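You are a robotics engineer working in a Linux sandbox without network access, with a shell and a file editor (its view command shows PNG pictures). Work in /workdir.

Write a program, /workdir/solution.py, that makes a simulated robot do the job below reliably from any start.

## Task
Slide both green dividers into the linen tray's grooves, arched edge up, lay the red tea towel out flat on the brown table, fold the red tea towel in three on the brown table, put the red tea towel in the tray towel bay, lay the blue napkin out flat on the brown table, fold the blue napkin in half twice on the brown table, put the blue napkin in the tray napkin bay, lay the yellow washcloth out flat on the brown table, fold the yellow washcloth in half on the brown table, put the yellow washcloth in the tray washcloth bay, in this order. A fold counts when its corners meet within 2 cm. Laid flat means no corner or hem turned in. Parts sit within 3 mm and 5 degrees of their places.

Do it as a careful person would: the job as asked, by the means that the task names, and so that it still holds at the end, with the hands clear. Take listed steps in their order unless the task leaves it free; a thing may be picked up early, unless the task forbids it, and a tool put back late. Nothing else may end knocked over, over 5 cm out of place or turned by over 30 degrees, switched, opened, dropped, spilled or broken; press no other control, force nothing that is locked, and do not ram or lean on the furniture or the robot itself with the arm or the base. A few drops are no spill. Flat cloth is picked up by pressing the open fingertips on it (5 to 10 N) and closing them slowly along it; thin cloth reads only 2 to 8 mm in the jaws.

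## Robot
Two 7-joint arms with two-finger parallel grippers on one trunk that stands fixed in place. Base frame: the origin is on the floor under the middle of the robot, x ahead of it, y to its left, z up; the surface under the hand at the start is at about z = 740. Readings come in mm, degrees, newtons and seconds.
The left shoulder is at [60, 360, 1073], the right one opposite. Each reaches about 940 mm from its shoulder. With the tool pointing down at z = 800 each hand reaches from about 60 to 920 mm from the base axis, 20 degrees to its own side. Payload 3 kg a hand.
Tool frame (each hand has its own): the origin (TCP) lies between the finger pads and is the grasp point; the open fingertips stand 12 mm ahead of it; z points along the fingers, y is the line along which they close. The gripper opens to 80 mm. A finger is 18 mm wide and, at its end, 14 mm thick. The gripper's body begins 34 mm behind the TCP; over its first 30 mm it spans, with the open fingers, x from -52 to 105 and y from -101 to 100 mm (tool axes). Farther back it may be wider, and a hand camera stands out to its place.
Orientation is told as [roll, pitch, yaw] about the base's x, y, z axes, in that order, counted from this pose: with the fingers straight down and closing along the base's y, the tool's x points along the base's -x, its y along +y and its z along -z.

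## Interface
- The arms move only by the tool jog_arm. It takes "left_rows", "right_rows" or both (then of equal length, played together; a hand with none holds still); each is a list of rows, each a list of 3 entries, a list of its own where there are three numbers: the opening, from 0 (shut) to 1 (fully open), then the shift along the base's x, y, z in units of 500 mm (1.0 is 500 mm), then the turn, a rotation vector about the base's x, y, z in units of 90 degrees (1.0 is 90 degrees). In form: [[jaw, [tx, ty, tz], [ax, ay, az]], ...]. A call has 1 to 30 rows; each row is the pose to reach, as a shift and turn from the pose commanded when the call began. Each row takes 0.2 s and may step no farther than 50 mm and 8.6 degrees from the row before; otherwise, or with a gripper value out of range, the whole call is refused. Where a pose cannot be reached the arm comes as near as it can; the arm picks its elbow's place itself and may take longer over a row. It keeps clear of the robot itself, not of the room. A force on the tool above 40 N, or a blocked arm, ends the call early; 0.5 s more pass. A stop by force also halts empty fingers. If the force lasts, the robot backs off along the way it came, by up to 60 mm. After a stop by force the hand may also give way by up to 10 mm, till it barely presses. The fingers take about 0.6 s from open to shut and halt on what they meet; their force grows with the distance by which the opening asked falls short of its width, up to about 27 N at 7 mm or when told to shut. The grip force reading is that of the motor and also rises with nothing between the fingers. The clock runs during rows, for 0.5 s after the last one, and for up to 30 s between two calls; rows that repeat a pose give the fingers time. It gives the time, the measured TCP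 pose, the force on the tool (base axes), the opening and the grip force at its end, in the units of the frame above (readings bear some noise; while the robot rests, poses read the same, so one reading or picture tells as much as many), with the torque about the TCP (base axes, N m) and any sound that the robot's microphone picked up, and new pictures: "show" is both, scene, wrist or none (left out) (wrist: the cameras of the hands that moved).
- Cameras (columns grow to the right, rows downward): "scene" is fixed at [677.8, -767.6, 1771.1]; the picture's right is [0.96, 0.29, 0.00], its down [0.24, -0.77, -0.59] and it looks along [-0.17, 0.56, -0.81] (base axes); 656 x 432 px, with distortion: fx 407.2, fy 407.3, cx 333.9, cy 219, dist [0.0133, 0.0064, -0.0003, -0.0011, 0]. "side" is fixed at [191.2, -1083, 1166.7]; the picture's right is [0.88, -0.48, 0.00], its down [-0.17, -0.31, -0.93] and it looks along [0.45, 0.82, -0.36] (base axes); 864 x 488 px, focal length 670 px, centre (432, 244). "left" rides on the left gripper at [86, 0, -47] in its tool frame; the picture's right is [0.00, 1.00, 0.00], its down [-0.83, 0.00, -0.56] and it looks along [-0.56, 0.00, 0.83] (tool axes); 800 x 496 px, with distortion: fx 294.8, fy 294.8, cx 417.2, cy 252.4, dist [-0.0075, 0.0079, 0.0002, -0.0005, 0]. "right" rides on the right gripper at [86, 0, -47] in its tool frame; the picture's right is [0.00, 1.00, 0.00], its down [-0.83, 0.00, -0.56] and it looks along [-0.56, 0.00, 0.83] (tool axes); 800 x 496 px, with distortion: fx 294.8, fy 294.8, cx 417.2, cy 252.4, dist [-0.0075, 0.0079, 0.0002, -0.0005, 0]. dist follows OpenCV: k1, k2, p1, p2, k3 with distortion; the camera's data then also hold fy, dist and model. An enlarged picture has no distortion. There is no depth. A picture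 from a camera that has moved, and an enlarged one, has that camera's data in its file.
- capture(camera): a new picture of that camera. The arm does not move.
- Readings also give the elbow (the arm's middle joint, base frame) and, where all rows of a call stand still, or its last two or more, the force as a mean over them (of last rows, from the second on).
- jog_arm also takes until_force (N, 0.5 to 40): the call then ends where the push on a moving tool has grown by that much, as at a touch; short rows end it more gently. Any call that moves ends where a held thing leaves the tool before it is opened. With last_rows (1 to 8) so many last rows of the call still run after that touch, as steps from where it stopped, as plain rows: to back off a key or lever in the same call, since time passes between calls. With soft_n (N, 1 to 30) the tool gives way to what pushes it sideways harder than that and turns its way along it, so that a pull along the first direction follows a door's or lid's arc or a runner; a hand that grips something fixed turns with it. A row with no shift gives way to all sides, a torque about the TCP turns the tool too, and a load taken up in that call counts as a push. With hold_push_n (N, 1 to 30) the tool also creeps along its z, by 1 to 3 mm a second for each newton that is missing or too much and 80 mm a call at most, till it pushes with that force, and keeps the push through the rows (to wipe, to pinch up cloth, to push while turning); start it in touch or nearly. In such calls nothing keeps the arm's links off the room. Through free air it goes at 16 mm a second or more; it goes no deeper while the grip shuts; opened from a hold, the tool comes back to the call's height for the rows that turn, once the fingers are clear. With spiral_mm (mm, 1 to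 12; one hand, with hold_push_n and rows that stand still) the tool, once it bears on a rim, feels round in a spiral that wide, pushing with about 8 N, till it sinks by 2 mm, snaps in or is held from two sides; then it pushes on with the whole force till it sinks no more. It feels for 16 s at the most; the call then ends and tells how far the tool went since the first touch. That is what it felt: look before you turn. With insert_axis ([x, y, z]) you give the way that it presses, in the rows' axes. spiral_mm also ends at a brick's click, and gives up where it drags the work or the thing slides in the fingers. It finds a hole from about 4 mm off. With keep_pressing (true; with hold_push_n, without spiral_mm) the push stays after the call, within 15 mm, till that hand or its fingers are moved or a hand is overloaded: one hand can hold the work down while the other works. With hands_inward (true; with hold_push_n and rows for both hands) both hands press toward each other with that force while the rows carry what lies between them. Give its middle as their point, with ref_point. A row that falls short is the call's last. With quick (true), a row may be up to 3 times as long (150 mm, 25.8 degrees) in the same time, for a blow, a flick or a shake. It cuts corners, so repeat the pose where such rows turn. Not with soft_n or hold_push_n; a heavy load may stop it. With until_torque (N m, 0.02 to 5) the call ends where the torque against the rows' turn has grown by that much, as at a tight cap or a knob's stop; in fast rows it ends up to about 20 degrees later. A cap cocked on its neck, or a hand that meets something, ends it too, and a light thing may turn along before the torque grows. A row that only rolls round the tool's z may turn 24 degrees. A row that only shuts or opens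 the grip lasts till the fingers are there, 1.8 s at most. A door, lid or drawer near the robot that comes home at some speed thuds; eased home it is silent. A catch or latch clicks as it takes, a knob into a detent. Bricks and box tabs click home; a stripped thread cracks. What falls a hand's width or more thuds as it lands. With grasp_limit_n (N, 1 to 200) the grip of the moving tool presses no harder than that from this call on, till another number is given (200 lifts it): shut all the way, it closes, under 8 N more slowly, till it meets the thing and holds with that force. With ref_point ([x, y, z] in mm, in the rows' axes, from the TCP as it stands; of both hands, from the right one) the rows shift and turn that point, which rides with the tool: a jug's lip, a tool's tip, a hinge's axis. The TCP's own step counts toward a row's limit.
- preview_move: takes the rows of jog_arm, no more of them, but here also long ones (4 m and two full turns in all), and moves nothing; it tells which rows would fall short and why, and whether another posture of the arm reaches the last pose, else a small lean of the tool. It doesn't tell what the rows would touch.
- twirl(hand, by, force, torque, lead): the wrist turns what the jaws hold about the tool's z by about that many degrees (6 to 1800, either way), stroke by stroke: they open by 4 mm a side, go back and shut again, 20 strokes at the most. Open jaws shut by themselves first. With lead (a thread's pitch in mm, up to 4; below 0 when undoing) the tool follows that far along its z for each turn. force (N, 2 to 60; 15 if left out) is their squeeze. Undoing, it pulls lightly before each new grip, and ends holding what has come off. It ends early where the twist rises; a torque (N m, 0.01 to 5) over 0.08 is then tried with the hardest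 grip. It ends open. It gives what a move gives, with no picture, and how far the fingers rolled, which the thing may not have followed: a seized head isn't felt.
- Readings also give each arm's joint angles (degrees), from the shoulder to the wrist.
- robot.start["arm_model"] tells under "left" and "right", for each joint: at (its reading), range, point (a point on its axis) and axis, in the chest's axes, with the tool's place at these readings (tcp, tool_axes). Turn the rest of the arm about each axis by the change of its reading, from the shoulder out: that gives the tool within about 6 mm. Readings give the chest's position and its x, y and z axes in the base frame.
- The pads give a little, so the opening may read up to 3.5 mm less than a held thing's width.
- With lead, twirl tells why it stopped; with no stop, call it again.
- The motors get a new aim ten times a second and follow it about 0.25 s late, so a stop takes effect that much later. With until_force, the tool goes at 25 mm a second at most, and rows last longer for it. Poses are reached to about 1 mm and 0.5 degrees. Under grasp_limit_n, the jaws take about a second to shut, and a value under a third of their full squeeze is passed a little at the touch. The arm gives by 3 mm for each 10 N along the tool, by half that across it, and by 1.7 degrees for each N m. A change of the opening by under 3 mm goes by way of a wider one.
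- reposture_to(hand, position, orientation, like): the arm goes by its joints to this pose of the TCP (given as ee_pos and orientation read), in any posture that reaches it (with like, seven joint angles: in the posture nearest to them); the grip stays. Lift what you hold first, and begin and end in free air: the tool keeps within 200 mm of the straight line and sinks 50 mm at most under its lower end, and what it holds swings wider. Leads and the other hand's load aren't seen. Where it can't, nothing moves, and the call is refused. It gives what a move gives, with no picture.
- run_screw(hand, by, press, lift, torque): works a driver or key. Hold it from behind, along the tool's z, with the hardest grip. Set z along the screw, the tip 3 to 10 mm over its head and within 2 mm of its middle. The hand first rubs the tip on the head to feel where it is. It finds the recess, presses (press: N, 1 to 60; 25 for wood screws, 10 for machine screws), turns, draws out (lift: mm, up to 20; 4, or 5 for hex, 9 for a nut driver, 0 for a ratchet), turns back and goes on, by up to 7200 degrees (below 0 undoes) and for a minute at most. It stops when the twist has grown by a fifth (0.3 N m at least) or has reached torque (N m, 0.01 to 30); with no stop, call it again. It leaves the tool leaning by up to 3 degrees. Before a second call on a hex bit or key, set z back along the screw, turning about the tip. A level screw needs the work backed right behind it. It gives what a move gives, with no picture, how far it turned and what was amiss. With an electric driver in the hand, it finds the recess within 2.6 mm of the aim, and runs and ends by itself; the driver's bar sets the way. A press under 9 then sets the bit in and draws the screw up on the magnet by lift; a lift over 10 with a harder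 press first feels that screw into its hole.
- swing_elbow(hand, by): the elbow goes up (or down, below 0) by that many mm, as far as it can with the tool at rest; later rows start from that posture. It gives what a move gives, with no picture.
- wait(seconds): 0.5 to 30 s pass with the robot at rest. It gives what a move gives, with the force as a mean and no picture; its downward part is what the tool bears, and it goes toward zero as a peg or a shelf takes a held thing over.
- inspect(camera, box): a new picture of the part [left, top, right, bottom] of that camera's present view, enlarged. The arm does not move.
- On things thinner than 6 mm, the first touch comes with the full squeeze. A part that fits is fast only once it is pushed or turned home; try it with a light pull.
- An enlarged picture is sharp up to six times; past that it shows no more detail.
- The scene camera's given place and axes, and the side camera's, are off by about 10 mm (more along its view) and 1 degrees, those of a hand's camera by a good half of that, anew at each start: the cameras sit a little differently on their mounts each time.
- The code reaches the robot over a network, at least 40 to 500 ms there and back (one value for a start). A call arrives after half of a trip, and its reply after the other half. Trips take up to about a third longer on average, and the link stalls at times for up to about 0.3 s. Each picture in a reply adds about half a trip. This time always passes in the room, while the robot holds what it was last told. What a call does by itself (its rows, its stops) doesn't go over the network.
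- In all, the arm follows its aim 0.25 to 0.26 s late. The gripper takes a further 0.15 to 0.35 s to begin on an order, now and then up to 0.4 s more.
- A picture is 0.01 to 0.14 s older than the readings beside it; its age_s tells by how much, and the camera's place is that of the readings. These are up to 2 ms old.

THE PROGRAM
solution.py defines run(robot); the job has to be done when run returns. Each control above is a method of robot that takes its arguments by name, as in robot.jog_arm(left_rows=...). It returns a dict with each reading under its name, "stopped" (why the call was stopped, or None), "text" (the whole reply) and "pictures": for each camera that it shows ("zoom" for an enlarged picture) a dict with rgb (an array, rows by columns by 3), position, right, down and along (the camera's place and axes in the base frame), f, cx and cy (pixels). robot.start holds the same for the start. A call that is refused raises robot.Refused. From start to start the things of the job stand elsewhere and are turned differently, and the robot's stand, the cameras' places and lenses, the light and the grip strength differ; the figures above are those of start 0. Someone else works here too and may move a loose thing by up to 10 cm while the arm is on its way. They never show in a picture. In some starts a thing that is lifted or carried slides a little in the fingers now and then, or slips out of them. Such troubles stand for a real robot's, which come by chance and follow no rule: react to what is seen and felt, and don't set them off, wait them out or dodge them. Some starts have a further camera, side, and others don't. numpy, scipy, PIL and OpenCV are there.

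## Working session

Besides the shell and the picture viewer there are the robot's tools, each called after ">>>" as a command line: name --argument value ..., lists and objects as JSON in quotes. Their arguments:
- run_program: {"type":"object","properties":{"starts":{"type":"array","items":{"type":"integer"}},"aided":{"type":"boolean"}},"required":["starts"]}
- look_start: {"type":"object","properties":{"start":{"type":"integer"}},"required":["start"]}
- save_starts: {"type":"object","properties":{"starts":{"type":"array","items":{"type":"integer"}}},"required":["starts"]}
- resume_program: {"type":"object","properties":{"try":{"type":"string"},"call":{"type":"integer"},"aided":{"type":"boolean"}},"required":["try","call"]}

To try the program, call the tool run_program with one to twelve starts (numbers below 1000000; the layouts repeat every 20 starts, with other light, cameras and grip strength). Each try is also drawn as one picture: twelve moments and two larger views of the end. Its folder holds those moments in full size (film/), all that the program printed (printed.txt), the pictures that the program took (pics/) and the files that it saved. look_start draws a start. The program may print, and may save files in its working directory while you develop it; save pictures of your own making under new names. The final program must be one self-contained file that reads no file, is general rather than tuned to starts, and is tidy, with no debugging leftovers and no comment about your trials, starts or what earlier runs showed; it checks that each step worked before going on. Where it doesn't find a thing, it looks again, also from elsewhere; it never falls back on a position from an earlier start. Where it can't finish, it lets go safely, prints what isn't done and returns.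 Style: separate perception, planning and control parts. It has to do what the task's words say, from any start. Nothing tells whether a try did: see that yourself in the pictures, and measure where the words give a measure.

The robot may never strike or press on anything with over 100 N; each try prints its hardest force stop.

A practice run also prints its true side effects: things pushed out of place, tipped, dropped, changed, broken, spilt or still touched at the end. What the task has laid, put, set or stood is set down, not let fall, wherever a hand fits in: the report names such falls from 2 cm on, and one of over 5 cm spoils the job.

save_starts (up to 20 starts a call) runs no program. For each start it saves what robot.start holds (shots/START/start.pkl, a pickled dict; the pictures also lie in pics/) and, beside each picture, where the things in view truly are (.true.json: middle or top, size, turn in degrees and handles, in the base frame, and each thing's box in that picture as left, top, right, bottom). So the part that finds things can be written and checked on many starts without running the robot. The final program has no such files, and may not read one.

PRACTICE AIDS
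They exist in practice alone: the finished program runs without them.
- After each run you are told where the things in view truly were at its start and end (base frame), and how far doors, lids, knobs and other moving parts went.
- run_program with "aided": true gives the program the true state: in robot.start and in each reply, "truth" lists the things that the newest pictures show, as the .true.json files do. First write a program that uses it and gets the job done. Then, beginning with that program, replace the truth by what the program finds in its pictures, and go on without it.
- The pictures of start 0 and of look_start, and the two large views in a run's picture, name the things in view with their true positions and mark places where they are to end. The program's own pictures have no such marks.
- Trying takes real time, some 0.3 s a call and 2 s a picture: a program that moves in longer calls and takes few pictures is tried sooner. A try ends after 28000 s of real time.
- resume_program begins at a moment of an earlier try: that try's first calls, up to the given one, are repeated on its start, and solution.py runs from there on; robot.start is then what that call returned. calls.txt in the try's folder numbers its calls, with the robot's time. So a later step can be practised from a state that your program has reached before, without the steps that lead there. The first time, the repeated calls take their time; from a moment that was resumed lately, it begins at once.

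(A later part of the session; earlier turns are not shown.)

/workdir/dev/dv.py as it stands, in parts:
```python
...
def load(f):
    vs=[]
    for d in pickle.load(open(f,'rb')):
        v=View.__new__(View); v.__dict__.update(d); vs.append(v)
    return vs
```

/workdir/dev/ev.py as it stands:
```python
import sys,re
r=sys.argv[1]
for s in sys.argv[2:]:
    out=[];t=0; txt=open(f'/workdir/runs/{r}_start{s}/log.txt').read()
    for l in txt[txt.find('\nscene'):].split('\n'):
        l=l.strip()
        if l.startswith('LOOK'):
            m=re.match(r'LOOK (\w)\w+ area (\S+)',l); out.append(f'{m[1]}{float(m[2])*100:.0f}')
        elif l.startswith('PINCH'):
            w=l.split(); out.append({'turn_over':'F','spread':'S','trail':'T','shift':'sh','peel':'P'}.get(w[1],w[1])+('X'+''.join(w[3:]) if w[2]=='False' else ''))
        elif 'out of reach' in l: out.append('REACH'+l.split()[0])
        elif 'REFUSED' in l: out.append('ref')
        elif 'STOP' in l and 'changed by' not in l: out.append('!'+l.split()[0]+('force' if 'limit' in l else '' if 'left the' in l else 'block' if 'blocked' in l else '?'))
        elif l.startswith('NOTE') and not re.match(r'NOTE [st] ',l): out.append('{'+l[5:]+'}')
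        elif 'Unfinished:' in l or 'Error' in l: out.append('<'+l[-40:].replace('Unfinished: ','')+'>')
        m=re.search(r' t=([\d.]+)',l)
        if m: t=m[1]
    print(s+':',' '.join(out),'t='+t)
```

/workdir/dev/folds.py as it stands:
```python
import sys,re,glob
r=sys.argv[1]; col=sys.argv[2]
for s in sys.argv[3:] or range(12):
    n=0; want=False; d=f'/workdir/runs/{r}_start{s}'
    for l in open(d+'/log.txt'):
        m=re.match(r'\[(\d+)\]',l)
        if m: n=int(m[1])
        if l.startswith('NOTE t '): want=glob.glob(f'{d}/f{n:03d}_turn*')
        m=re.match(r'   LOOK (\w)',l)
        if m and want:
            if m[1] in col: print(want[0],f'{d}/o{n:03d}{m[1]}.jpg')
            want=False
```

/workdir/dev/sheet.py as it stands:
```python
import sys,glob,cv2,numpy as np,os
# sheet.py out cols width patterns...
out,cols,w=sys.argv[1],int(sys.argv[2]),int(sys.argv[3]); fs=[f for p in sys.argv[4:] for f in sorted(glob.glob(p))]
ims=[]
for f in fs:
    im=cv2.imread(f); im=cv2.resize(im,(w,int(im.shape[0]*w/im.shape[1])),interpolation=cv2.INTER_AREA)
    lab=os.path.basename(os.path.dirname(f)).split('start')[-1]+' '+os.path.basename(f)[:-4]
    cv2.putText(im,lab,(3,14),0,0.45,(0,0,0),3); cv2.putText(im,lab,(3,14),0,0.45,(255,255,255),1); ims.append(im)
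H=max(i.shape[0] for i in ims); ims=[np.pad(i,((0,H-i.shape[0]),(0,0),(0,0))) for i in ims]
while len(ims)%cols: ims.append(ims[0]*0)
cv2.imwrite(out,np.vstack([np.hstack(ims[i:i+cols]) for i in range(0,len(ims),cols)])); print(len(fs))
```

```bash
cd /workdir && python3 dev/sheet.py v/a.png 4 400 $(python3 dev/folds.py 015 ry 0 1 3 5) && cat runs/015_start0/printed.txt | head -20; grep -n "turn_over\|let_go" runs/015_start0/log.txt | cut -c1-330 | sed -n 8,40p
```

```text
16
102:[87] let_go<trail t=203.0  l:[428.5,336.1,760.2][0.1,-0.1,-135.1] F[0.  0.  0.1] w34.5 J[0,19,2,158,-8,3,-126] E[239,358,1344]
103:[88] let_go<trail t=204.3  l:[428.8,335.9,785.7][0.1,-0.1,-135.1] F[-0.3  0.1  0.7] w34.5 J[-3,13,5,160,-7,8,-127] E[212,359,1362]
104:[89] let_go<trail t=205.5  l:[428.7,335.7,887.9][0.2,-0.1,-135.1] F[0.5 0.3 0.2] w34.5 J[-5,-9,10,162,4,27,-134] E[91,349,1398]
114:[97] let_go<shift t=230.6  l:[453.3,499.2,781.6][0.0,0.1,-89.7] F[0. 1. 1.] w33.6 J[-9,18,-8,151,12,12,-118] E[231,399,1352]
115:[98] let_go<shift t=232.0  l:[456.6,498.2,800.4][0.0,0.1,-89.7] F[ 0.2 -0.5  0.3] w33.6 J[-7,14,-10,151,10,14,-116] E[215,393,1361]
116:[99] let_go<shift t=233.2  l:[453.1,497.4,899.8][0.0,0.1,-89.7] F[-0.2  1.1 -0.7] w33.6 J[-5,-4,-15,153,-2,31,-107] E[115,385,1394]
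130:[111] let_go<spread t=273.9  l:[409.4,346.9,757.5][0.0,0.1,-15.5] F[-1.   0.6  0.4] w23.8 J[0,18,0,161,-7,1,-8] E[236,357,1349] r:[408.4,-28.0,758.9][-0.2,0.0,178.8] F[-0.1  0.   0.6] w23.5 J[35,27,6,138,-11,15,-127] E[233,-225,1314]
131:[112] let_go<spread t=275.8  l:[365.2,346.0,780.7][-0.4,2.2,-15.6] F[-0.6  0.4 -1.3] w23.8 J[-1,9,2,169,-7,4,-8] E[194,362,1371] r:[364.9,-28.3,783.3][-0.2,0.0,178.7] F[ 0.8 -0.4 -0.6] w23.5 J[39,20,6,145,-8,14,-125] E[200,-232,1340]
132:[113] let_go<spread t=277.0  l:[365.8,345.6,885.6][-1.8,5.5,-15.5] F[ 0.2 -0.3 -0.3] w23.8 J[-5,-18,9,169,6,34,-17] E[43,345,1400] r:[364.6,-26.4,885.9][-0.2,0.0,178.8] F[ 1.1  0.  -0.3] w23.5 J[35,3,12,147,-1,30,-130] E[131,-290,1384]
147:[126] let_go<spread t=314.4  l:[387.4,234.9,759.1][0.0,-0.1,-91.4] F[-0.1 -0.2 -0.1] w24.0 J[20,18,0,162,-1,1,-70] E[224,300,1351] r:[386.3,-6.6,756.6][0.3,0.4,88.6] F[ 0.4  0.7 -0.1] w24.3 J[42,28,4,138,-8,15,-35] E[222,-210,1315]
148:[127] let_go<spread t=316.2  l:[340.7,235.4,781.9][0.0,-0.1,-91.4] F[ 0.1 -0.1 -0.7] w24.0 J[23,9,1,170,-1,1,-67] E[181,307,1370] r:[341.7,-7.9,780.6][0.3,0.4,88.6] F[ 0.1  0.3 -1.1] w24.3 J[44,21,5,145,-8,15,-32] E[189,-223,1338]
149:[128] let_go<spread t=317.5  l:[342.8,233.0,884.3][-3.7,1.3,-91.5] F[0.7 0.4 0.8] w24.0 J[26,-17,-2,170,-1,31,-67] E[50,371,1396] r:[340.5,-4.6,880.5][0.2,0.4,88.6] F[0.9 0.  0. ] w24.3 J[42,4,10,146,-2,30,-36] E[131,-280,1380]
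158:[135] pinch<turn_over t=334.6  l:[368.9,236.3,762.6][-0.1,0.1,-89.0] F[ 1.2  0.8 -0.5] w40.2 J[20,16,0,164,-6,0,-62] E[216,303,1355] r:[371.3,1.5,760.4][0.0,0.0,91.0] F[-0.3 -0.3 -0.4] w40.2 J[48,26,1,139,-2,14,-40] E[207,-202,1317]
159:[136] pinch<turn_over t=345.9 hold inse  l:[386.6,237.3,754.4][0.5,-0.1,-88.6] F[-0.1 -0.2  1.6] w2.1 J[19,19,0,162,-7,-1,-63] E[227,302,1346] r:[390.1,3.3,753.8][-0.3,-0.2,91.1] F[-2.2  0.8  9.5] w2.3 J[46,29,1,136,-2,14,-41] E[214,-195,1309]
160:   PINCH turn_over True [2.1, 2.3]
161:[137] carry<turn_over t=349.6  l:[602.0,242.0,763.0][-14.4,0.4,-88.5] F[-1.  -1.4  1.3] w2.1 J[4,37,7,113,-2,44,-76] E[314,333,1275] r:[607.4,-0.9,763.7][14.2,-0.1,91.7] F[ 0.   1.8 -0.3] w1.9 J[27,50,6,88,3,54,-63] E[322,-220,1214]
163:[138] let_go<turn_over t=351.4  l:[602.1,242.0,763.0][-14.3,0.4,-88.3] F[0.  0.1 0.4] w24.2 J[4,37,7,113,-2,44,-76] E[314,333,1275] r:[606.9,-0.4,764.3][14.1,-0.2,91.7] F[-0.4  0.  -0.5] w24.1 J[27,50,6,88,3,54,-63] E[317,-217,1211]
164:[139] let_go<turn_over t=353.3  l:[647.2,241.8,788.8][-14.3,0.4,-88.3] F[-0.8  0.1  0.3] w24.2 J[4,40,7,103,-2,52,-76] E[323,332,1265] r:[650.6,-0.6,787.8][14.1,-0.1,91.8] F[ 0.2  0.3 -0.6] w24.1 J[26,54,5,77,3,62,-64] E[330,-220,1190]
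165:[140] let_go<turn_over t=355.3  l:[648.5,243.7,891.2][-14.3,0.4,-88.3] F[ 0.4 -0.2  0.1] w24.2 J[3,29,8,103,-1,62,-77] E[285,334,1311] r:[652.1,0.1,890.6][14.1,-0.2,91.7] F[ 0.3 -0.4  1.4] w24.1 J[26,45,4,77,4,71,-64] E[306,-230,1241]
174:[147] pinch<turn_over t=372.4  l:[760.2,232.6,762.8][0.1,0.1,-88.7] F[ 0.5 -0.1  0.4] w39.7 J[9,53,2,84,-2,43,-77] E[358,310,1196] r:[764.0,0.3,761.2][-0.2,-0.2,91.5] F[ 0.7 -0.5  0.1] w40.0 J[26,74,2,46,-2,60,-64] E[354,-217,1084]
175:[148] pinch<turn_over t=383.8 hold inse  l:[744.4,231.5,753.9][0.1,-0.3,-88.5] F[-0.1 -1.3  6.3] w2.7 J[9,52,2,88,-2,40,-77] E[353,309,1204] r:[746.6,0.4,753.9][-0.2,0.0,91.4] F[1.6 0.5 6.9] w2.6 J[26,69,2,56,-3,55,-63] E[347,-212,1111]
176:   PINCH turn_over True [2.7, 2.6]
177:[149] carry<turn_over t=387.3  l:[520.4,233.6,764.0][13.8,-0.3,-88.6] F[-0.2 -4.4  0.1] w2.4 J[26,28,-11,146,-12,-6,-60] E[261,279,1316] r:[521.0,-4.2,763.6][-13.7,-0.1,91.6] F[ 0.9  5.1 -0.1] w2.4 J[47,36,-9,124,-17,10,-36] E[239,-185,1284]
179:[150] let_go<turn_over t=389.9  l:[520.1,232.2,764.0][13.7,-0.3,-88.7] F[ 0.2 -0.1  0.6] w24.2 J[26,27,-11,146,-12,-6,-60] E[262,276,1318] r:[521.1,-3.5,763.6][-13.6,-0.1,91.6] F[-0.1  0.7 -0.1] w23.9 J[47,36,-9,124,-17,10,-36] E[241,-188,1282]
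180:[151] let_go<turn_over t=391.7  l:[472.9,234.0,787.6][13.7,0.0,-88.7] F[ 0.2  0.7 -0.1] w24.3 J[35,20,-18,155,-11,-7,-59] E[224,276,1343] r:[475.7,-7.2,788.1][-13.7,0.1,91.3] F[ 0.5 -0.8  0. ] w23.9 J[53,29,-13,133,-19,9,-31] E[210,-195,1314]
181:[152] let_go<turn_over t=393.1  l:[474.1,234.7,888.5][13.8,-0.1,-88.7] F[-0.5  0.3 -0.7] w24.3 J[47,-2,-33,158,-23,11,-52] E[134,346,1390] r:[477.7,-4.0,887.8][-13.7,0.1,91.3] F[ 0.   0.6 -0.3] w23.9 J[51,14,-10,134,-17,22,-34] E[171,-250,1360]
204:[169] let_go<lay_in t=435.3  l:[398.9,-355.6,776.9][0.7,-2.0,-90.1] F[-0.9  0.  -0.1] w24.9 J[56,70,16,51,-17,58,-19] E[222,76,1102] r:[402.3,-602.0,776.6][0.3,0.0,90.1] F[-0.2  0.1  0.7] w23.9 J[-13,20,-17,149,26,13,-145] E[232,-423,1342]
205:[170] let_go<lay_in t=436.8  l:[385.5,-354.2,801.5][0.7,-1.9,-90.1] F[ 0.7 -0.2  0.4] w24.9 J[56,65,16,58,-18,57,-18] E[218,80,1134] r:[385.1,-602.6,802.9][0.3,0.0,90.1] F[-0.6 -0.1 -0.5] w23.9 J[-10,14,-22,154,20,15,-141] E[202,-414,1365]
206:[171] let_go<lay_in t=438.8  l:[382.6,-357.9,900.6][0.8,-1.9,-90.1] F[ 0.6 -0.5 -0.1] w24.9 J[56,57,18,58,-16,65,-18] E[212,92,1181] r:[387.4,-603.4,898.8][0.3,-0.1,90.0] F[-0.2  0.8  0.3] w23.9 J[-5,-6,-33,154,-6,31,-122] E[94,-406,1392]
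223:[185] let_go<trail t=478.0  l:[427.7,274.7,760.8][-0.1,-0.1,-135.2] F[ 0.3 -0.1  0. ] w34.8 J[2,19,6,156,-21,5,-106] E[243,345,1345]
224:[186] let_go<trail t=479.2  l:[427.9,274.8,784.8][-0.1,-0.1,-135.1] F[ 0.7  0.6 -0.1] w34.8 J[-3,14,11,158,-18,9,-109] E[215,350,1359]
225:[187] let_go<trail t=480.4  l:[428.3,273.6,883.3][0.0,-0.1,-135.1] F[0.1 0.9 0.6] w34.8 J[-9,-7,24,160,7,27,-127] E[99,333,1397]
240:[200] let_go<trail t=516.0  l:[430.6,271.4,759.7][0.1,0.0,-135.1] F[-1.2 -0.1  0.8] w34.0 J[17,20,-2,156,8,4,-128] E[235,309,1345]
```

View /workdir/v/a.png

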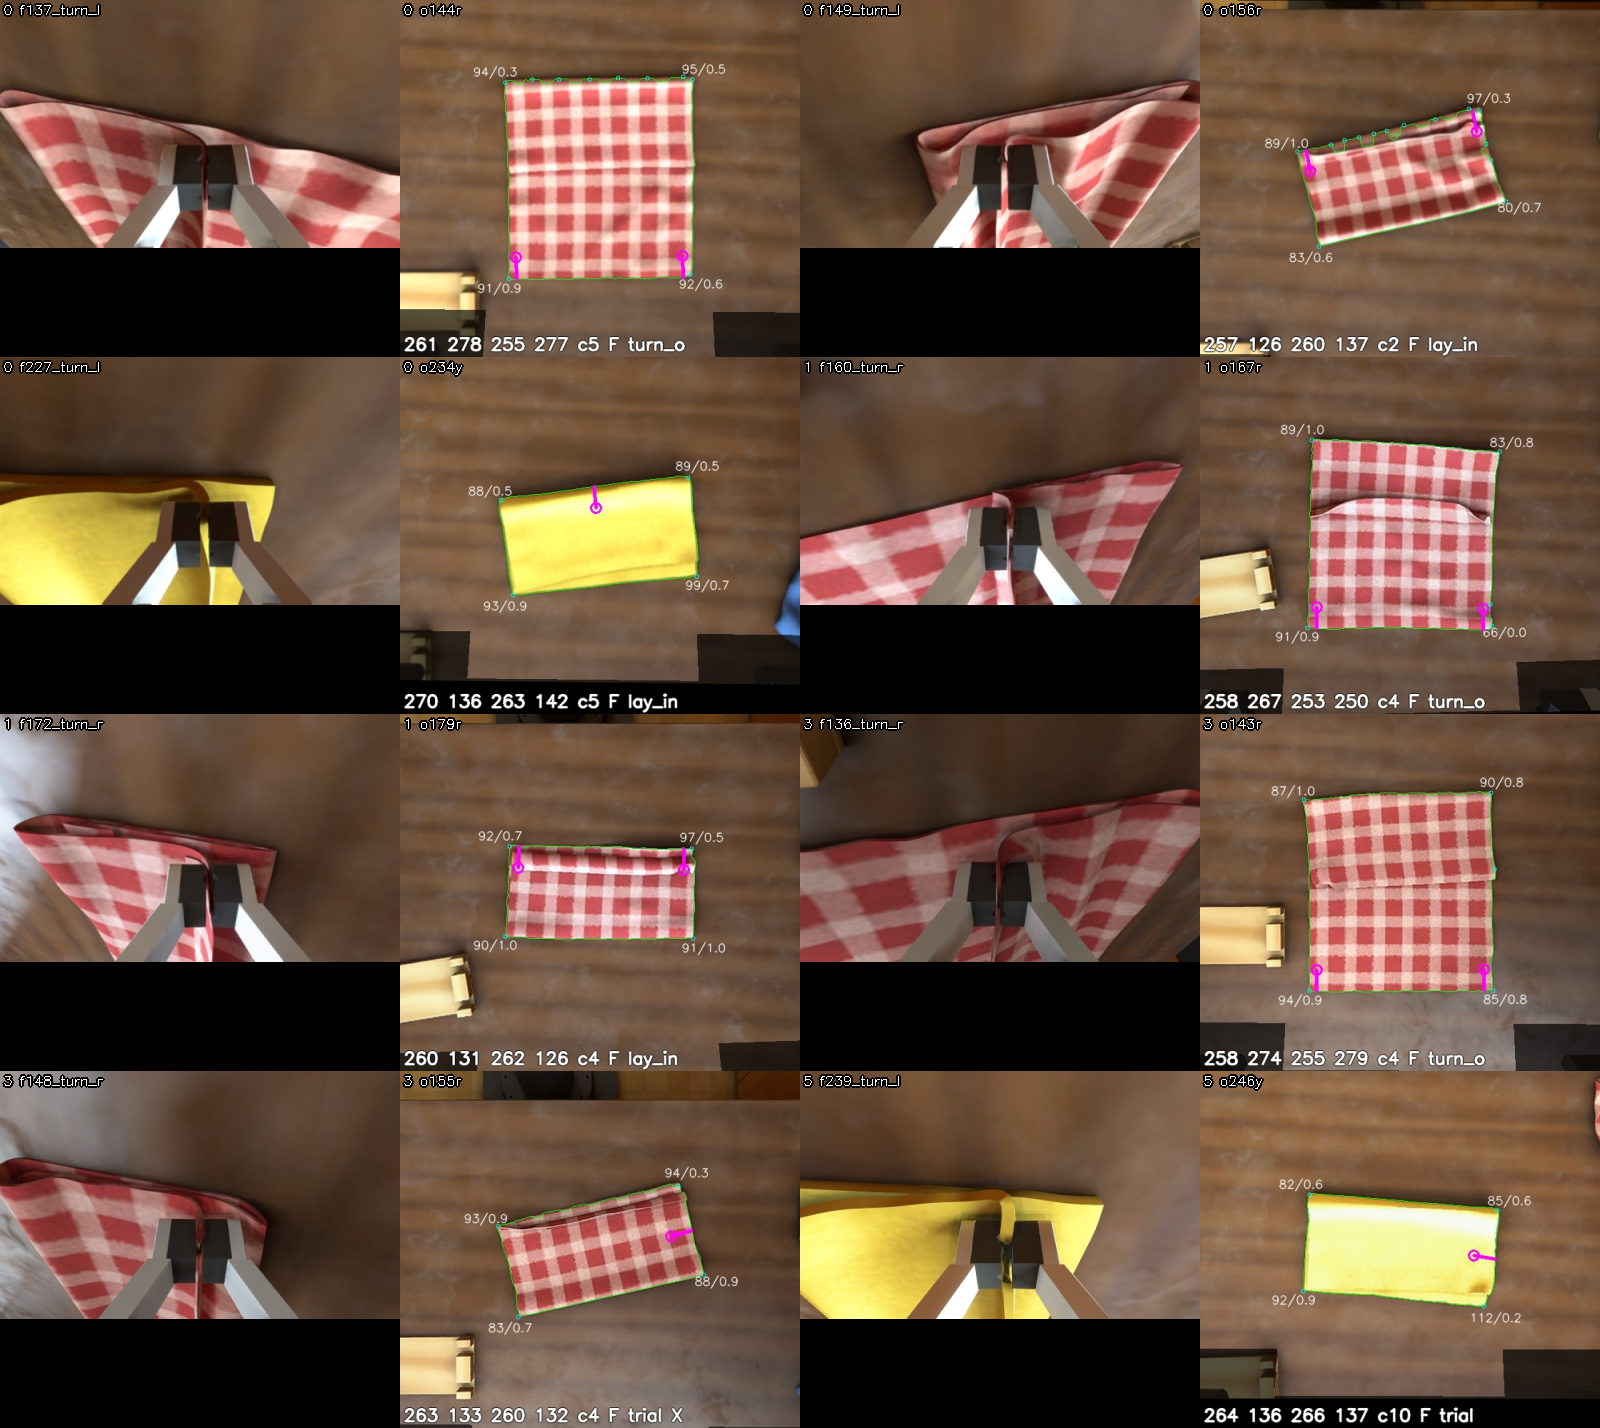

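```bash
cd /workdir && python3 dev/ev.py 015 3 4 8 9 10 11; python3 dev/sheet.py v/a.png 4 400 'runs/015_start*/f*T*H_*.jpg' 'runs/015_start*/f*T*G_*.jpg' 'runs/015_start*/b*SH.jpg'; sed -n '/def lay_in/,$p' dev/src_013/j_cloth.py; sed -n '/def stow/,/^def is_flat/p' dev/src_013/k_linen.py; grep -n "rest_y" src/*.py
```

```text
3: b39 sh r20 T y41 sh r42 S r62 S r100 {FLAT} ![134] F r67 {258 274 255 279 c4 F} F r33 {263 133 260 132 c4 F} trialX[0.0] {trial red 3 l A missed} r33 {263 133 260 130 c4 TlA} ![167] trial {trial red 3 r C 2.3 2.3} r33 {256 141 251 129 c6 TrC} trial {trial red 3 f D 3.8 3.5} r34 {255 147 252 131 c8 TfD} trial {trial red 3 l G 7.7 4.6} r29 {240 152 187 140 c15 TlG} trial {trial red 3 r S 8.4 2.7} r29 {270 147 177 151 c25 TrS} ![212] trial {trial red 3 f B 8.7 1.7} r31 {267 154 189 152 c23 TfB} ![225]force lay_in {hang [3.0, 2.5]} {in [3.0, 2.5]} {down [3.0, 2.5]} t=628.5
4: b39 sh r20 T y41 sh r46 S r57 S r100 {FLAT} F r68 {260 274 254 279 c5 F} F r33 {265 131 260 131 c4 F} trialX[0.1] {trial red 3 l B missed} r33 {264 133 260 131 c4 TlB} ![168] trial {trial red 3 r G 5.0 4.9} r30 {230 130 241 138 c11 TrG} trial {trial red 3 f F 2.7 2.6} r31 {248 131 235 140 c13 TfF} ![191] trial {trial red 3 l C 1.8 1.7} r32 {253 137 251 134 c9 TlC} trial {trial red 3 r H 6.2 6.0} r33 {249 137 258 136 c8 TrH} trial {trial red 3 f H 8.8 8.8} r34 {252 141 251 147 c6 TfH} lay_in {hang [4.0, 4.2]} {in [4.0, 4.2]} {down [4.0, 4.2]} t=657.2
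8: r20 sh b38 T y41 sh b38 SX[0.0,2.7] b37 SX[1.9,0.0] b37 T b38 S b58 S b99 {FLAT} F b51 {148 295 143 291 c6 F} ![183]force ![184]force ![185]force F b26 {146 153 148 149 c9 FE} lay_in b16 {144 64 157 134 c40 SE} lay_in b20 {124 160 136 106 c28 SE} b19 {124 153 133 106 c23 SE} y30 T y57 T y64 ref S ![258] y22 T y24 T <time> t=729.5
9: r20 ![86] sh b39 T y41 sh b35 S b66 ref ![136]force ![137]force ![138]force SX[17.2,17.2] b65 S b100 {FLAT} F b51 {141 297 147 296 c5 F} trial {trial blue 2 f A 1.6 1.6} b50 {141 292 150 288 c7 TfA} ![186] ![187] trial ![189] {trial blue 2 l C 1.7 1.0} b49 {145 295 143 281 c10 TlC} trial {trial blue 2 f G 2.6 2.6} b46 {146 260 148 268 c15 TfG} trial {trial blue 2 r D 2.4 1.9} b45 {132 255 152 275 c15 TrD} FX[0.2,1.8] b44 {137 248 150 266 c17 FD} F b25 {149 128 153 151 c14 FD} trial {trial blue 4 n D 3.1 3.1} b25 {144 136 160 150 c21 TnD} trial {trial blue 4 n B 3.7 3.3} b27 {153 151 144 153 c12 TnB} lay_in {hang [4.8]} {in [4.8]} {down [4.8]} t=736.9
10: r21 sh b39 T y41 sh b46 S b49 ![119]force ![120]force S b101 S b102 {FLAT} F b52 {147 295 145 300 c4 F} trial {trial blue 2 f B 4.0 1.7} b52 {147 292 146 296 c5 TfB} trial {trial blue 2 l S 2.1 1.8} b50 {142 285 144 296 c4 TlS} trial {trial blue 2 f E 2.4 2.3} b49 {146 280 143 287 c9 TfE} trial {trial blue 2 r F 3.0 2.8} b47 {144 257 145 299 c16 TrF} F b25 {151 143 142 143 c4 FH} ![216] trial {trial blue 4 n F 2.0 2.0} b26 {149 143 147 152 c7 TnF} ![228] trial {trial blue 4 n G 4.7 4.7} b23 {147 121 150 131 c8 TnG} lay_in {hang [2.0]} {in [1.9]} {down [2.2]} t=650.7
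11: b39 sh r20 sh y41 T y58 ![104] S y103 {FLAT} ![119] F y53 {263 134 259 138 c3 F} trial {trial yellow 2 l A 5.0 4.9} y52 {260 136 258 136 c3 TlA} ![142] ![143] trial {trial yellow 2 r C 5.0 4.7} y52 {258 133 259 136 c6 TrC} trialX[0.1] {trial yellow 2 l D missed} y51 {249 135 256 137 c6 TlD} lay_in {hang [4.2]} {in [4.4]} {down [4.4]} b20 T b36 T b52 S b100 {FLAT} F b51 {145 301 146 286 c9 F} ![235] trial {trial blue 2 f C 7.1 2.1} b50 {147 295 144 278 c9 TfC} trial {trial blue 2 l G 6.8 2.9} b38 {85 304 136 251 c11 TlG} trial {trial blue 2 f H 3.3 3.2} b42 {122 293 137 255 c9 TfH} ![270] F ![272] b44 {130 292 139 251 c10 FF} F ![287]force b26 {146 157 150 142 c14 FF} trial {trial blue 4 n H 4.3 4.0} <time> t=721.9
13
    def lay_in(self, cloth, grip, length):
        """Lets a folded cloth hang from one end and lays it lengthwise into its bay."""
        tray, floor_z = self.scene.tray, self.z + TRAY_FLOOR
        bay, hang = tray.bay(CLOTHS.index(cloth)), length - BITE
        way = tray.across * np.sign(tray.across @ cloth.handle)
        end, start = bay + way * (length / 2 - BITE), bay - way * (length / 2 + 2)
        clear_z = floor_z + DIVIDER_HEIGHT + hang + 45

        def at(xy, z, yaw=grip.yaw + heading(way) - heading(-grip.pinch.inward), tilt=0):
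            return leaning("right", tip_pose(xy, z, tipped(way, tilt) @ tool(yaw)))

        if not self.peel(cloth, {"right": grip}, cloth.folds[-1].layers):
            return False
        over = self.places[cloth] = grip.pinch.at + max(0.8 * hang, 70) * grip.pinch.inward
        if not self.carry(cloth, {"right": [at(over, self.z + hang, grip.yaw), at(over, clear_z, grip.yaw)]}, step=30):
            return False
        self.mark("hang", ["right"])
        self.places[cloth] = bay
        if not (self.carry(cloth, {"right": [at(bay, clear_z)]}, step=32, hold=3)
                and self.carry(cloth, {"right": [at(bay, floor_z + hang + 22), at(start, floor_z + hang + 22)]},
                               step=22, hold=2)):
            return False
        self.mark("in", ["right"])
        if not self.carry(cloth, {"right": [at(start + 6 * way, floor_z + hang), at(start + 45 * way, floor_z + hang - 25),
                                            at(end - 25 * way, floor_z + 40, tilt=7), at(end, floor_z + 15, tilt=7)]},
                          step=18):
            return False
        self.mark("down", ["right"])
        room = (TRAY_WIDTH - length) / 2 + BITE - 44
        self.let_go(["right"], min(room, self.STROKE) * way, 22)
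        return True

    def mark(self, what, hands):
        pass
    def stow(self, cloth, outline):
        pinch = middle_pinch(outline, *side_toward(outline, cloth.handle)[1:3])
        grip = plan_grip("right", pinch, self.z, outward=vec(-1, 0))
        return bool(grip) and self.hands.lay_in(cloth, grip, cloth.folds[-1].extent[1])


def is_flat(outline, cloth):
src/h_scene.py:16:        self.table_z = self.near_x = self.wall_y = self.tray = self.rest_y = None
src/i_dividers.py:77:                    if self.scene.rest_y is None:
src/i_dividers.py:78:                        self.scene.rest_y = rest_border(found)
src/j_cloth.py:159:                  min(scene.rest_y + (36 if drop > 300 else 48) + breadth / 2, scene.wall_y - 240 - breadth / 2))
```

View /workdir/v/a.png

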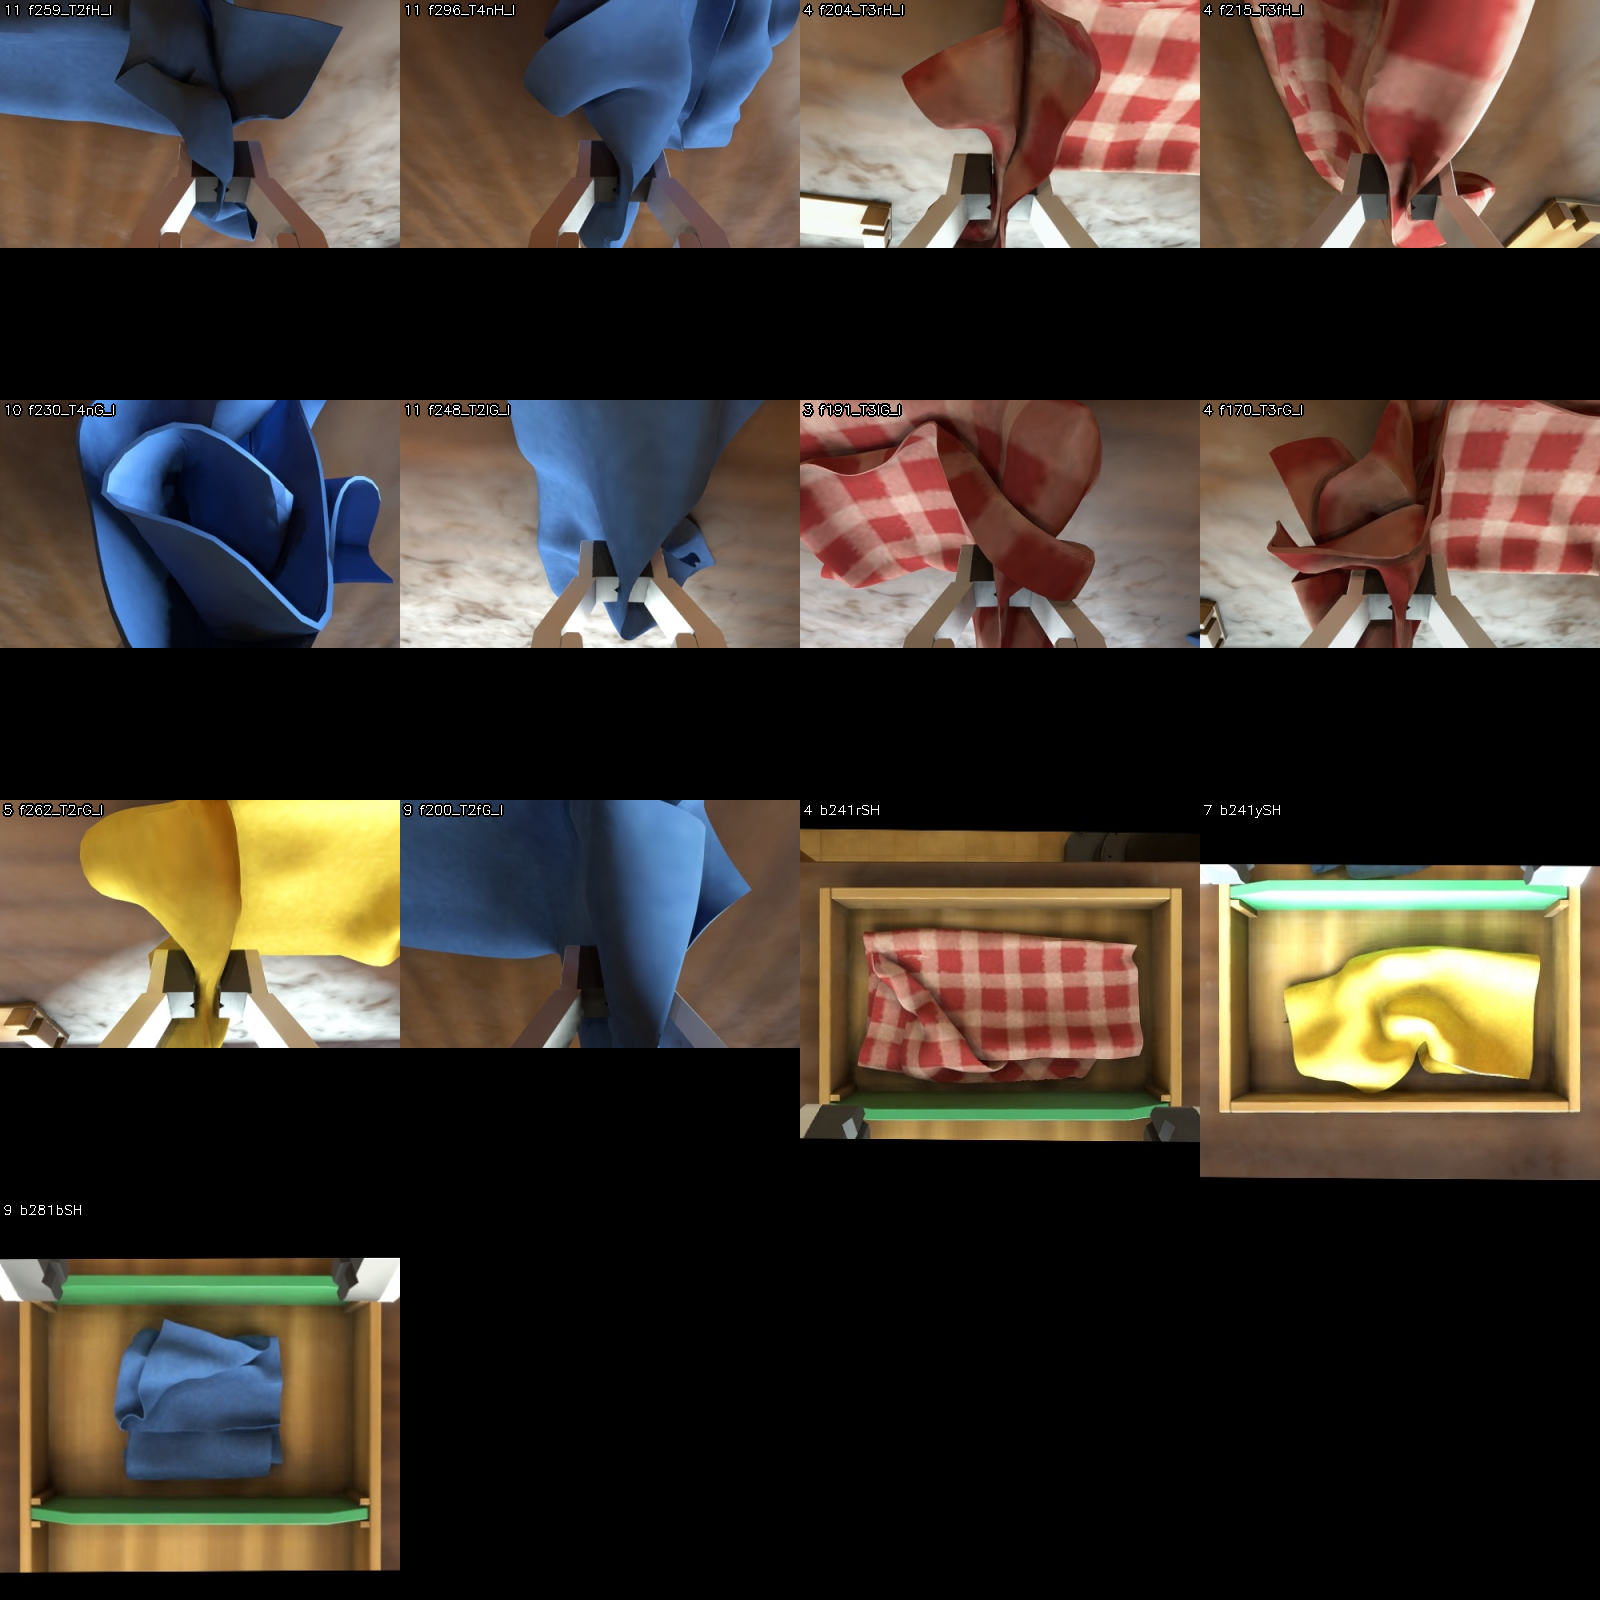

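```bash
cd /workdir && rm -rf dev/src_015 && cp -r src dev/src_015 && sed -n 55,110p src/i_dividers.py && sed -n '/^class Tray/,/^def /p' src/c_rigid.py && cat dev/x4.py /tmp/d3.py; python3 - <<'E'
import json,glob
for s in (0,2,4,8):
    t=json.load(open(glob.glob(f'/workdir/shots/{s}/pics/*scene*.true.json')[0]))
    for x in (t if isinstance(t,list) else t['things']):
        if 'rest' in x['name'] or 'divider' in x['name'] or (s==0): print(s,{k:v for k,v in x.items() if k not in('box','corners')})
E
```

```text
        return [divider for divider in found if self.is_loose(divider)] or None

    def is_loose(self, divider):
        return not any(is_seated(divider, self.scene.tray, side, self.floor_z) for side in self.filled)

    def loose_patches(self, view):
        tray = self.scene.tray
        return [(spot, angle) for spot, angle in GreenShapes(view).patches(self.rim_z)
                if size(spot - view.at[:2]) < 420
                and not any(size(spot - tray.groove(side)) < 20
                            and abs(toward(angle) @ tray.along) < 0.06 for side in self.filled)]

    def find_loose(self):
        """The pose of a divider that is in no groove yet; a standing one if there is one."""
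        places = self.hints[:1] + [self.clear_spot + (220, -120), self.scene.tray.middle, self.clear_spot]
        for variant, place in enumerate(places):
            view = self.arms.view_from("right", overhead("right", lifted(place, self.rim_z), 330, 180))
            for spot in sorted(self.loose_patches(view), key=lambda patch: size(patch[0] - place) > 120):
                found = list(filter(self.is_loose, self.measure(*spot, variant=variant)))
                if found:
                    found.sort(key=lambda divider: (not is_standing(divider), divider.at[0]))
                    self.hints = [divider.at[:2] for divider in found[1:]]
                    if self.scene.rest_y is None:
                        self.scene.rest_y = rest_border(found)
                    return found[0]
        raise Unfinished("a divider was not found")

    # Handling.

    def grip(self, hand, grasp, divider, opening):
        """Closes a hand on the divider; gives the divider's pose in the tool's frame, or None."""
        arms = self.arms
        arms.move({hand: [raised(grasp, 110), Step(*raised(grasp, 45), opening)]}, hold=1)
        arms.settle(hand, raised(grasp, 45), within=1.5)
        if arms.go(hand, grasp, step=6, hold=1, until_force=8) or size(arms.pose(hand).at - grasp.at) < 5:
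            arms.go(hand, opening=0, hold=2)
            if arms.width(hand) > 6:
                return held_pose(arms.pose(hand), divider, arms.width(hand))
        self.let_go(hand, opening)
        return None

    def let_go(self, hand, opening):
        self.arms.go(hand, opening=opening, hold=1)
        self.arms.rise([hand], 90)

    def lift(self, hand, divider):
        """Raises the held divider clear of rest and tray; False if it slipped out."""
        foot_z = (divider.at + divider_corners() @ divider.axes.T)[:, 2].min()
        self.arms.rise([hand], max(self.carry_z - foot_z, 20), step=20, hold=1)
        return self.still_held(hand)

    def still_held(self, hand):
        if self.arms.width(hand) > 6:
            return True
        self.hints.insert(0, self.arms.pose(hand).at[:2])
        self.arms.rise([hand], 60)
class Tray:
    """The tray's middle and the heading of its length, from towel bay to washcloth bay."""

    def __init__(self, middle, angle):
        self.middle, self.angle = np.asarray(middle, float), angle
        self.along, self.across = toward(angle), toward(angle + 90)

    def place(self, local):
        return self.middle + np.asarray(local, float) @ np.array([self.along, self.across])

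    def groove(self, side):
        return self.place((side * GROOVE_AT, 0))

    def bay(self, index):
        return self.place(((index - 1) * BAY_PITCH, 0))


def tray_edges(ribs):
def rect(x0,x1,y0,y1,a=0):
    p=Plan.__new__(Plan); p.origin=vec(100,-300); p.cell=1.; st=np.arange(860.); p.xy=p.origin+np.stack(np.meshgrid(st,st,indexing='ij'),-1); p.seen=np.ones((860,860),bool); p.rgb=np.zeros((860,860,3),np.uint8)
    d=p.xy-((x0+x1)/2,(y0+y1)/2)
    return Outline(p,(abs(d@toward(a))<(x1-x0)/2)&(abs(d@toward(a+90))<(y1-y0)/2))
def EXP(robot,key):
    Z=810
    arms=Arms(robot); sc=Scene(arms); ry=[-55,16][key%2]; sc.table_z,sc.near_x,sc.wall_y,sc.rest_y,sc.tray=Z,300,628,ry,Tray((625,-480),0)
    L=Linen.__new__(Linen); L.arms,L.scene,L.z=arms,sc,Z; H=L.hands=ClothHands(arms,sc); y=ry+45
    H.holding=lambda *h:True; arms.view=lambda *a:None; arms.width=lambda h:3
    mv=arms.move
    def move(paths,**k):
        if 'hold_push_n' in k: k={}
        r=mv(paths,**k)
        if not r: log('NOTE FAILED',sys._getframe(1).f_code.co_name,[(arms.pose(h).at-Step(*p[-1]).at) for h,p in paths.items() if Step(*p[-1]).at is not None])
        return r
    arms.move=move
    wrap(Arms,'can_move',lambda r,*a: log('NOTE can_move',r)); wrap(Arms,'fly',lambda r,s,h,p: r or log('NOTE nofly',h,p.at))
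    F1=NAPKIN.folds[0]; F1b=F1._replace(way=(0,-1)); F2=NAPKIN.folds[1]
    A=[lambda:L.fold(NAPKIN,rect(380,672,y,y+292),F1),lambda:L.fold(NAPKIN,rect(380,672,y,y+140),F2),lambda:L.fold(NAPKIN,rect(380,672,y,y+125),F2),lambda:L.stow(NAPKIN,rect(526,672,y,y+146))]
    B=[lambda:L.fold(NAPKIN,rect(380,672,y,y+292),F1b),lambda:L.fold(NAPKIN,rect(380,672,y+150,y+290),F2),lambda:L.fold(NAPKIN,rect(380,672,y,y+292,8),F1),lambda:L.fold(NAPKIN,rect(380,672,y,y+292,-8),F1)]
    C=[lambda:L.fold(TOWEL,rect(355,775,y,y+252),TOWEL.folds[0]),lambda:L.fold(TOWEL,rect(495,775,y,y+252),TOWEL.folds[1]),lambda:L.stow(TOWEL,rect(495,635,y,y+252)),
       lambda:L.stow(WASHCLOTH,rect(510,640,y,y+260))]
    for i,f in enumerate([A,B,C][key//2%3]):
        H.view_of(vec(500,130)); t=arms.reading['t']; r=f(); log('NOTE',i,r and getattr(r,'kind',r),round(arms.reading['t']-t))
exec(open('/workdir/dev/dry.py').read())
src6=open('/workdir/dev/x6.py').read()
look0,flat0=ClothHands.look,is_flat
for key in range(12):
    fk,L=fake(); is_flat=flat0
    quick_scene=lambda r:(L.arms,L.scene)
    state={'k':0}
    def lk(s,c):
        fr=sys._getframe(2)
        lay=fr.f_locals.get('layers',1); st=fr.f_locals.get('step','')
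        if st[:1]=='F': lay=fr.f_locals['folds'][0].layers
        R={('red',1):(355,775,10,262),('red',2):(495,775,10,262),('red',3):(495,635,10,262),('blue',1):(380,670,10,300),('blue',2):(380,670,160,300),('blue',4):(528,670,160,300),('yellow',1):(380,640,10,270),('yellow',2):(510,640,10,270)}
        o=rect(*R[c.colour,lay]); _looked(o,s,c); return o
    SAVE=False; ClothHands.look=lk; Linen.make_room=lambda s,c:None
    fk.start['pictures']['zoom']=fk.start['pictures']['left']; Fake.jog_arm0=getattr(Fake,'jog_arm0',Fake.jog_arm)
    EXP(SPY[0],key); print(key,round(fk.r['t']),fk.worst[:4])
0 {'name': 'tray divider', 'centre': [779.0, -143.0, 771.0], 'size': [10.0, 292.0, 52.0], 'yaw': 1.0, 'tilt': 0, 'foot_top_z': [745.0, 797.0]}
0 {'name': 'tray divider', 'centre': [827.0, -142.0, 771.0], 'size': [10.0, 292.0, 52.0], 'yaw': 1.0, 'tilt': 0, 'foot_top_z': [745.0, 797.0]}
0 {'name': 'red tea towel', 'centre': [449.0, 341.0, 761.0], 'top_z': 804.0}
0 {'name': 'brown table', 'top': [655.0, -60.0, 740.0], 'size': [1370.0, 700.0], 'yaw': 90.0}
0 {'name': 'tray towel bay', 'top': [434.0, -480.0, 748.0], 'size': [290.0, 175.0], 'yaw': 90.0}
0 {'name': 'blue napkin', 'centre': [675.0, 374.0, 756.0], 'top_z': 791.0}
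0 {'name': 'tray napkin bay', 'top': [625.0, -480.0, 748.0], 'size': [290.0, 184.0], 'yaw': 90.0}
0 {'name': 'yellow washcloth', 'centre': [716.0, 123.0, 758.0], 'top_z': 796.0}
0 {'name': 'tray washcloth bay', 'top': [817.0, -480.0, 748.0], 'size': [290.0, 175.0], 'yaw': 90.0}
0 {'name': 'slotted rest', 'centre': [803.0, -142.0, 750.0], 'size': [180.0, 80.0, 20.0], 'yaw': -89.0, 'tilt': 0, 'foot_top_z': [740.0, 760.0]}
0 {'name': 'linen tray', 'centre': [625.0, -480.0, 762.0], 'size': [580.0, 314.0, 45.0], 'yaw': 0.0, 'tilt': 0, 'foot_top_z': [740.0, 785.0]}
2 {'name': 'tray divider', 'centre': [682.0, -152.0, 771.0], 'size': [10.0, 292.0, 52.0], 'yaw': 24.0, 'tilt': 0, 'foot_top_z': [745.0, 797.0]}
2 {'name': 'tray divider', 'centre': [726.0, -133.0, 771.0], 'size': [10.0, 292.0, 52.0], 'yaw': 24.0, 'tilt': 0, 'foot_top_z': [745.0, 797.0]}
2 {'name': 'slotted rest', 'centre': [704.0, -142.0, 750.0], 'size': [180.0, 80.0, 20.0], 'yaw': -66.0, 'tilt': 0, 'foot_top_z': [740.0, 760.0]}
4 {'name': 'tray divider', 'centre': [728.0, -74.0, 771.0], 'size': [10.0, 292.0, 52.0], 'yaw': -1.0, 'tilt': 0, 'foot_top_z': [745.0, 797.0]}
4 {'name': 'tray divider', 'centre': [776.0, -75.0, 771.0], 'size': [10.0, 292.0, 52.0], 'yaw': -1.0, 'tilt': 0, 'foot_top_z': [745.0, 797.0]}
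4 {'name': 'slotted rest', 'centre': [752.0, -75.0, 750.0], 'size': [180.0, 80.0, 20.0], 'yaw': -91.0, 'tilt': 0, 'foot_top_z': [740.0, 760.0]}
8 {'name': 'tray divider', 'centre': [615.0, -160.0, 771.0], 'size': [10.0, 292.0, 52.0], 'yaw': 20.0, 'tilt': 0, 'foot_top_z': [745.0, 797.0]}
8 {'name': 'tray divider', 'centre': [661.0, -144.0, 771.0], 'size': [10.0, 292.0, 52.0], 'yaw': 20.0, 'tilt': 0, 'foot_top_z': [745.0, 797.0]}
8 {'name': 'slotted rest', 'centre': [638.0, -152.0, 750.0], 'size': [180.0, 80.0, 20.0], 'yaw': -70.0, 'tilt': 0, 'foot_top_z': [740.0, 760.0]}
```

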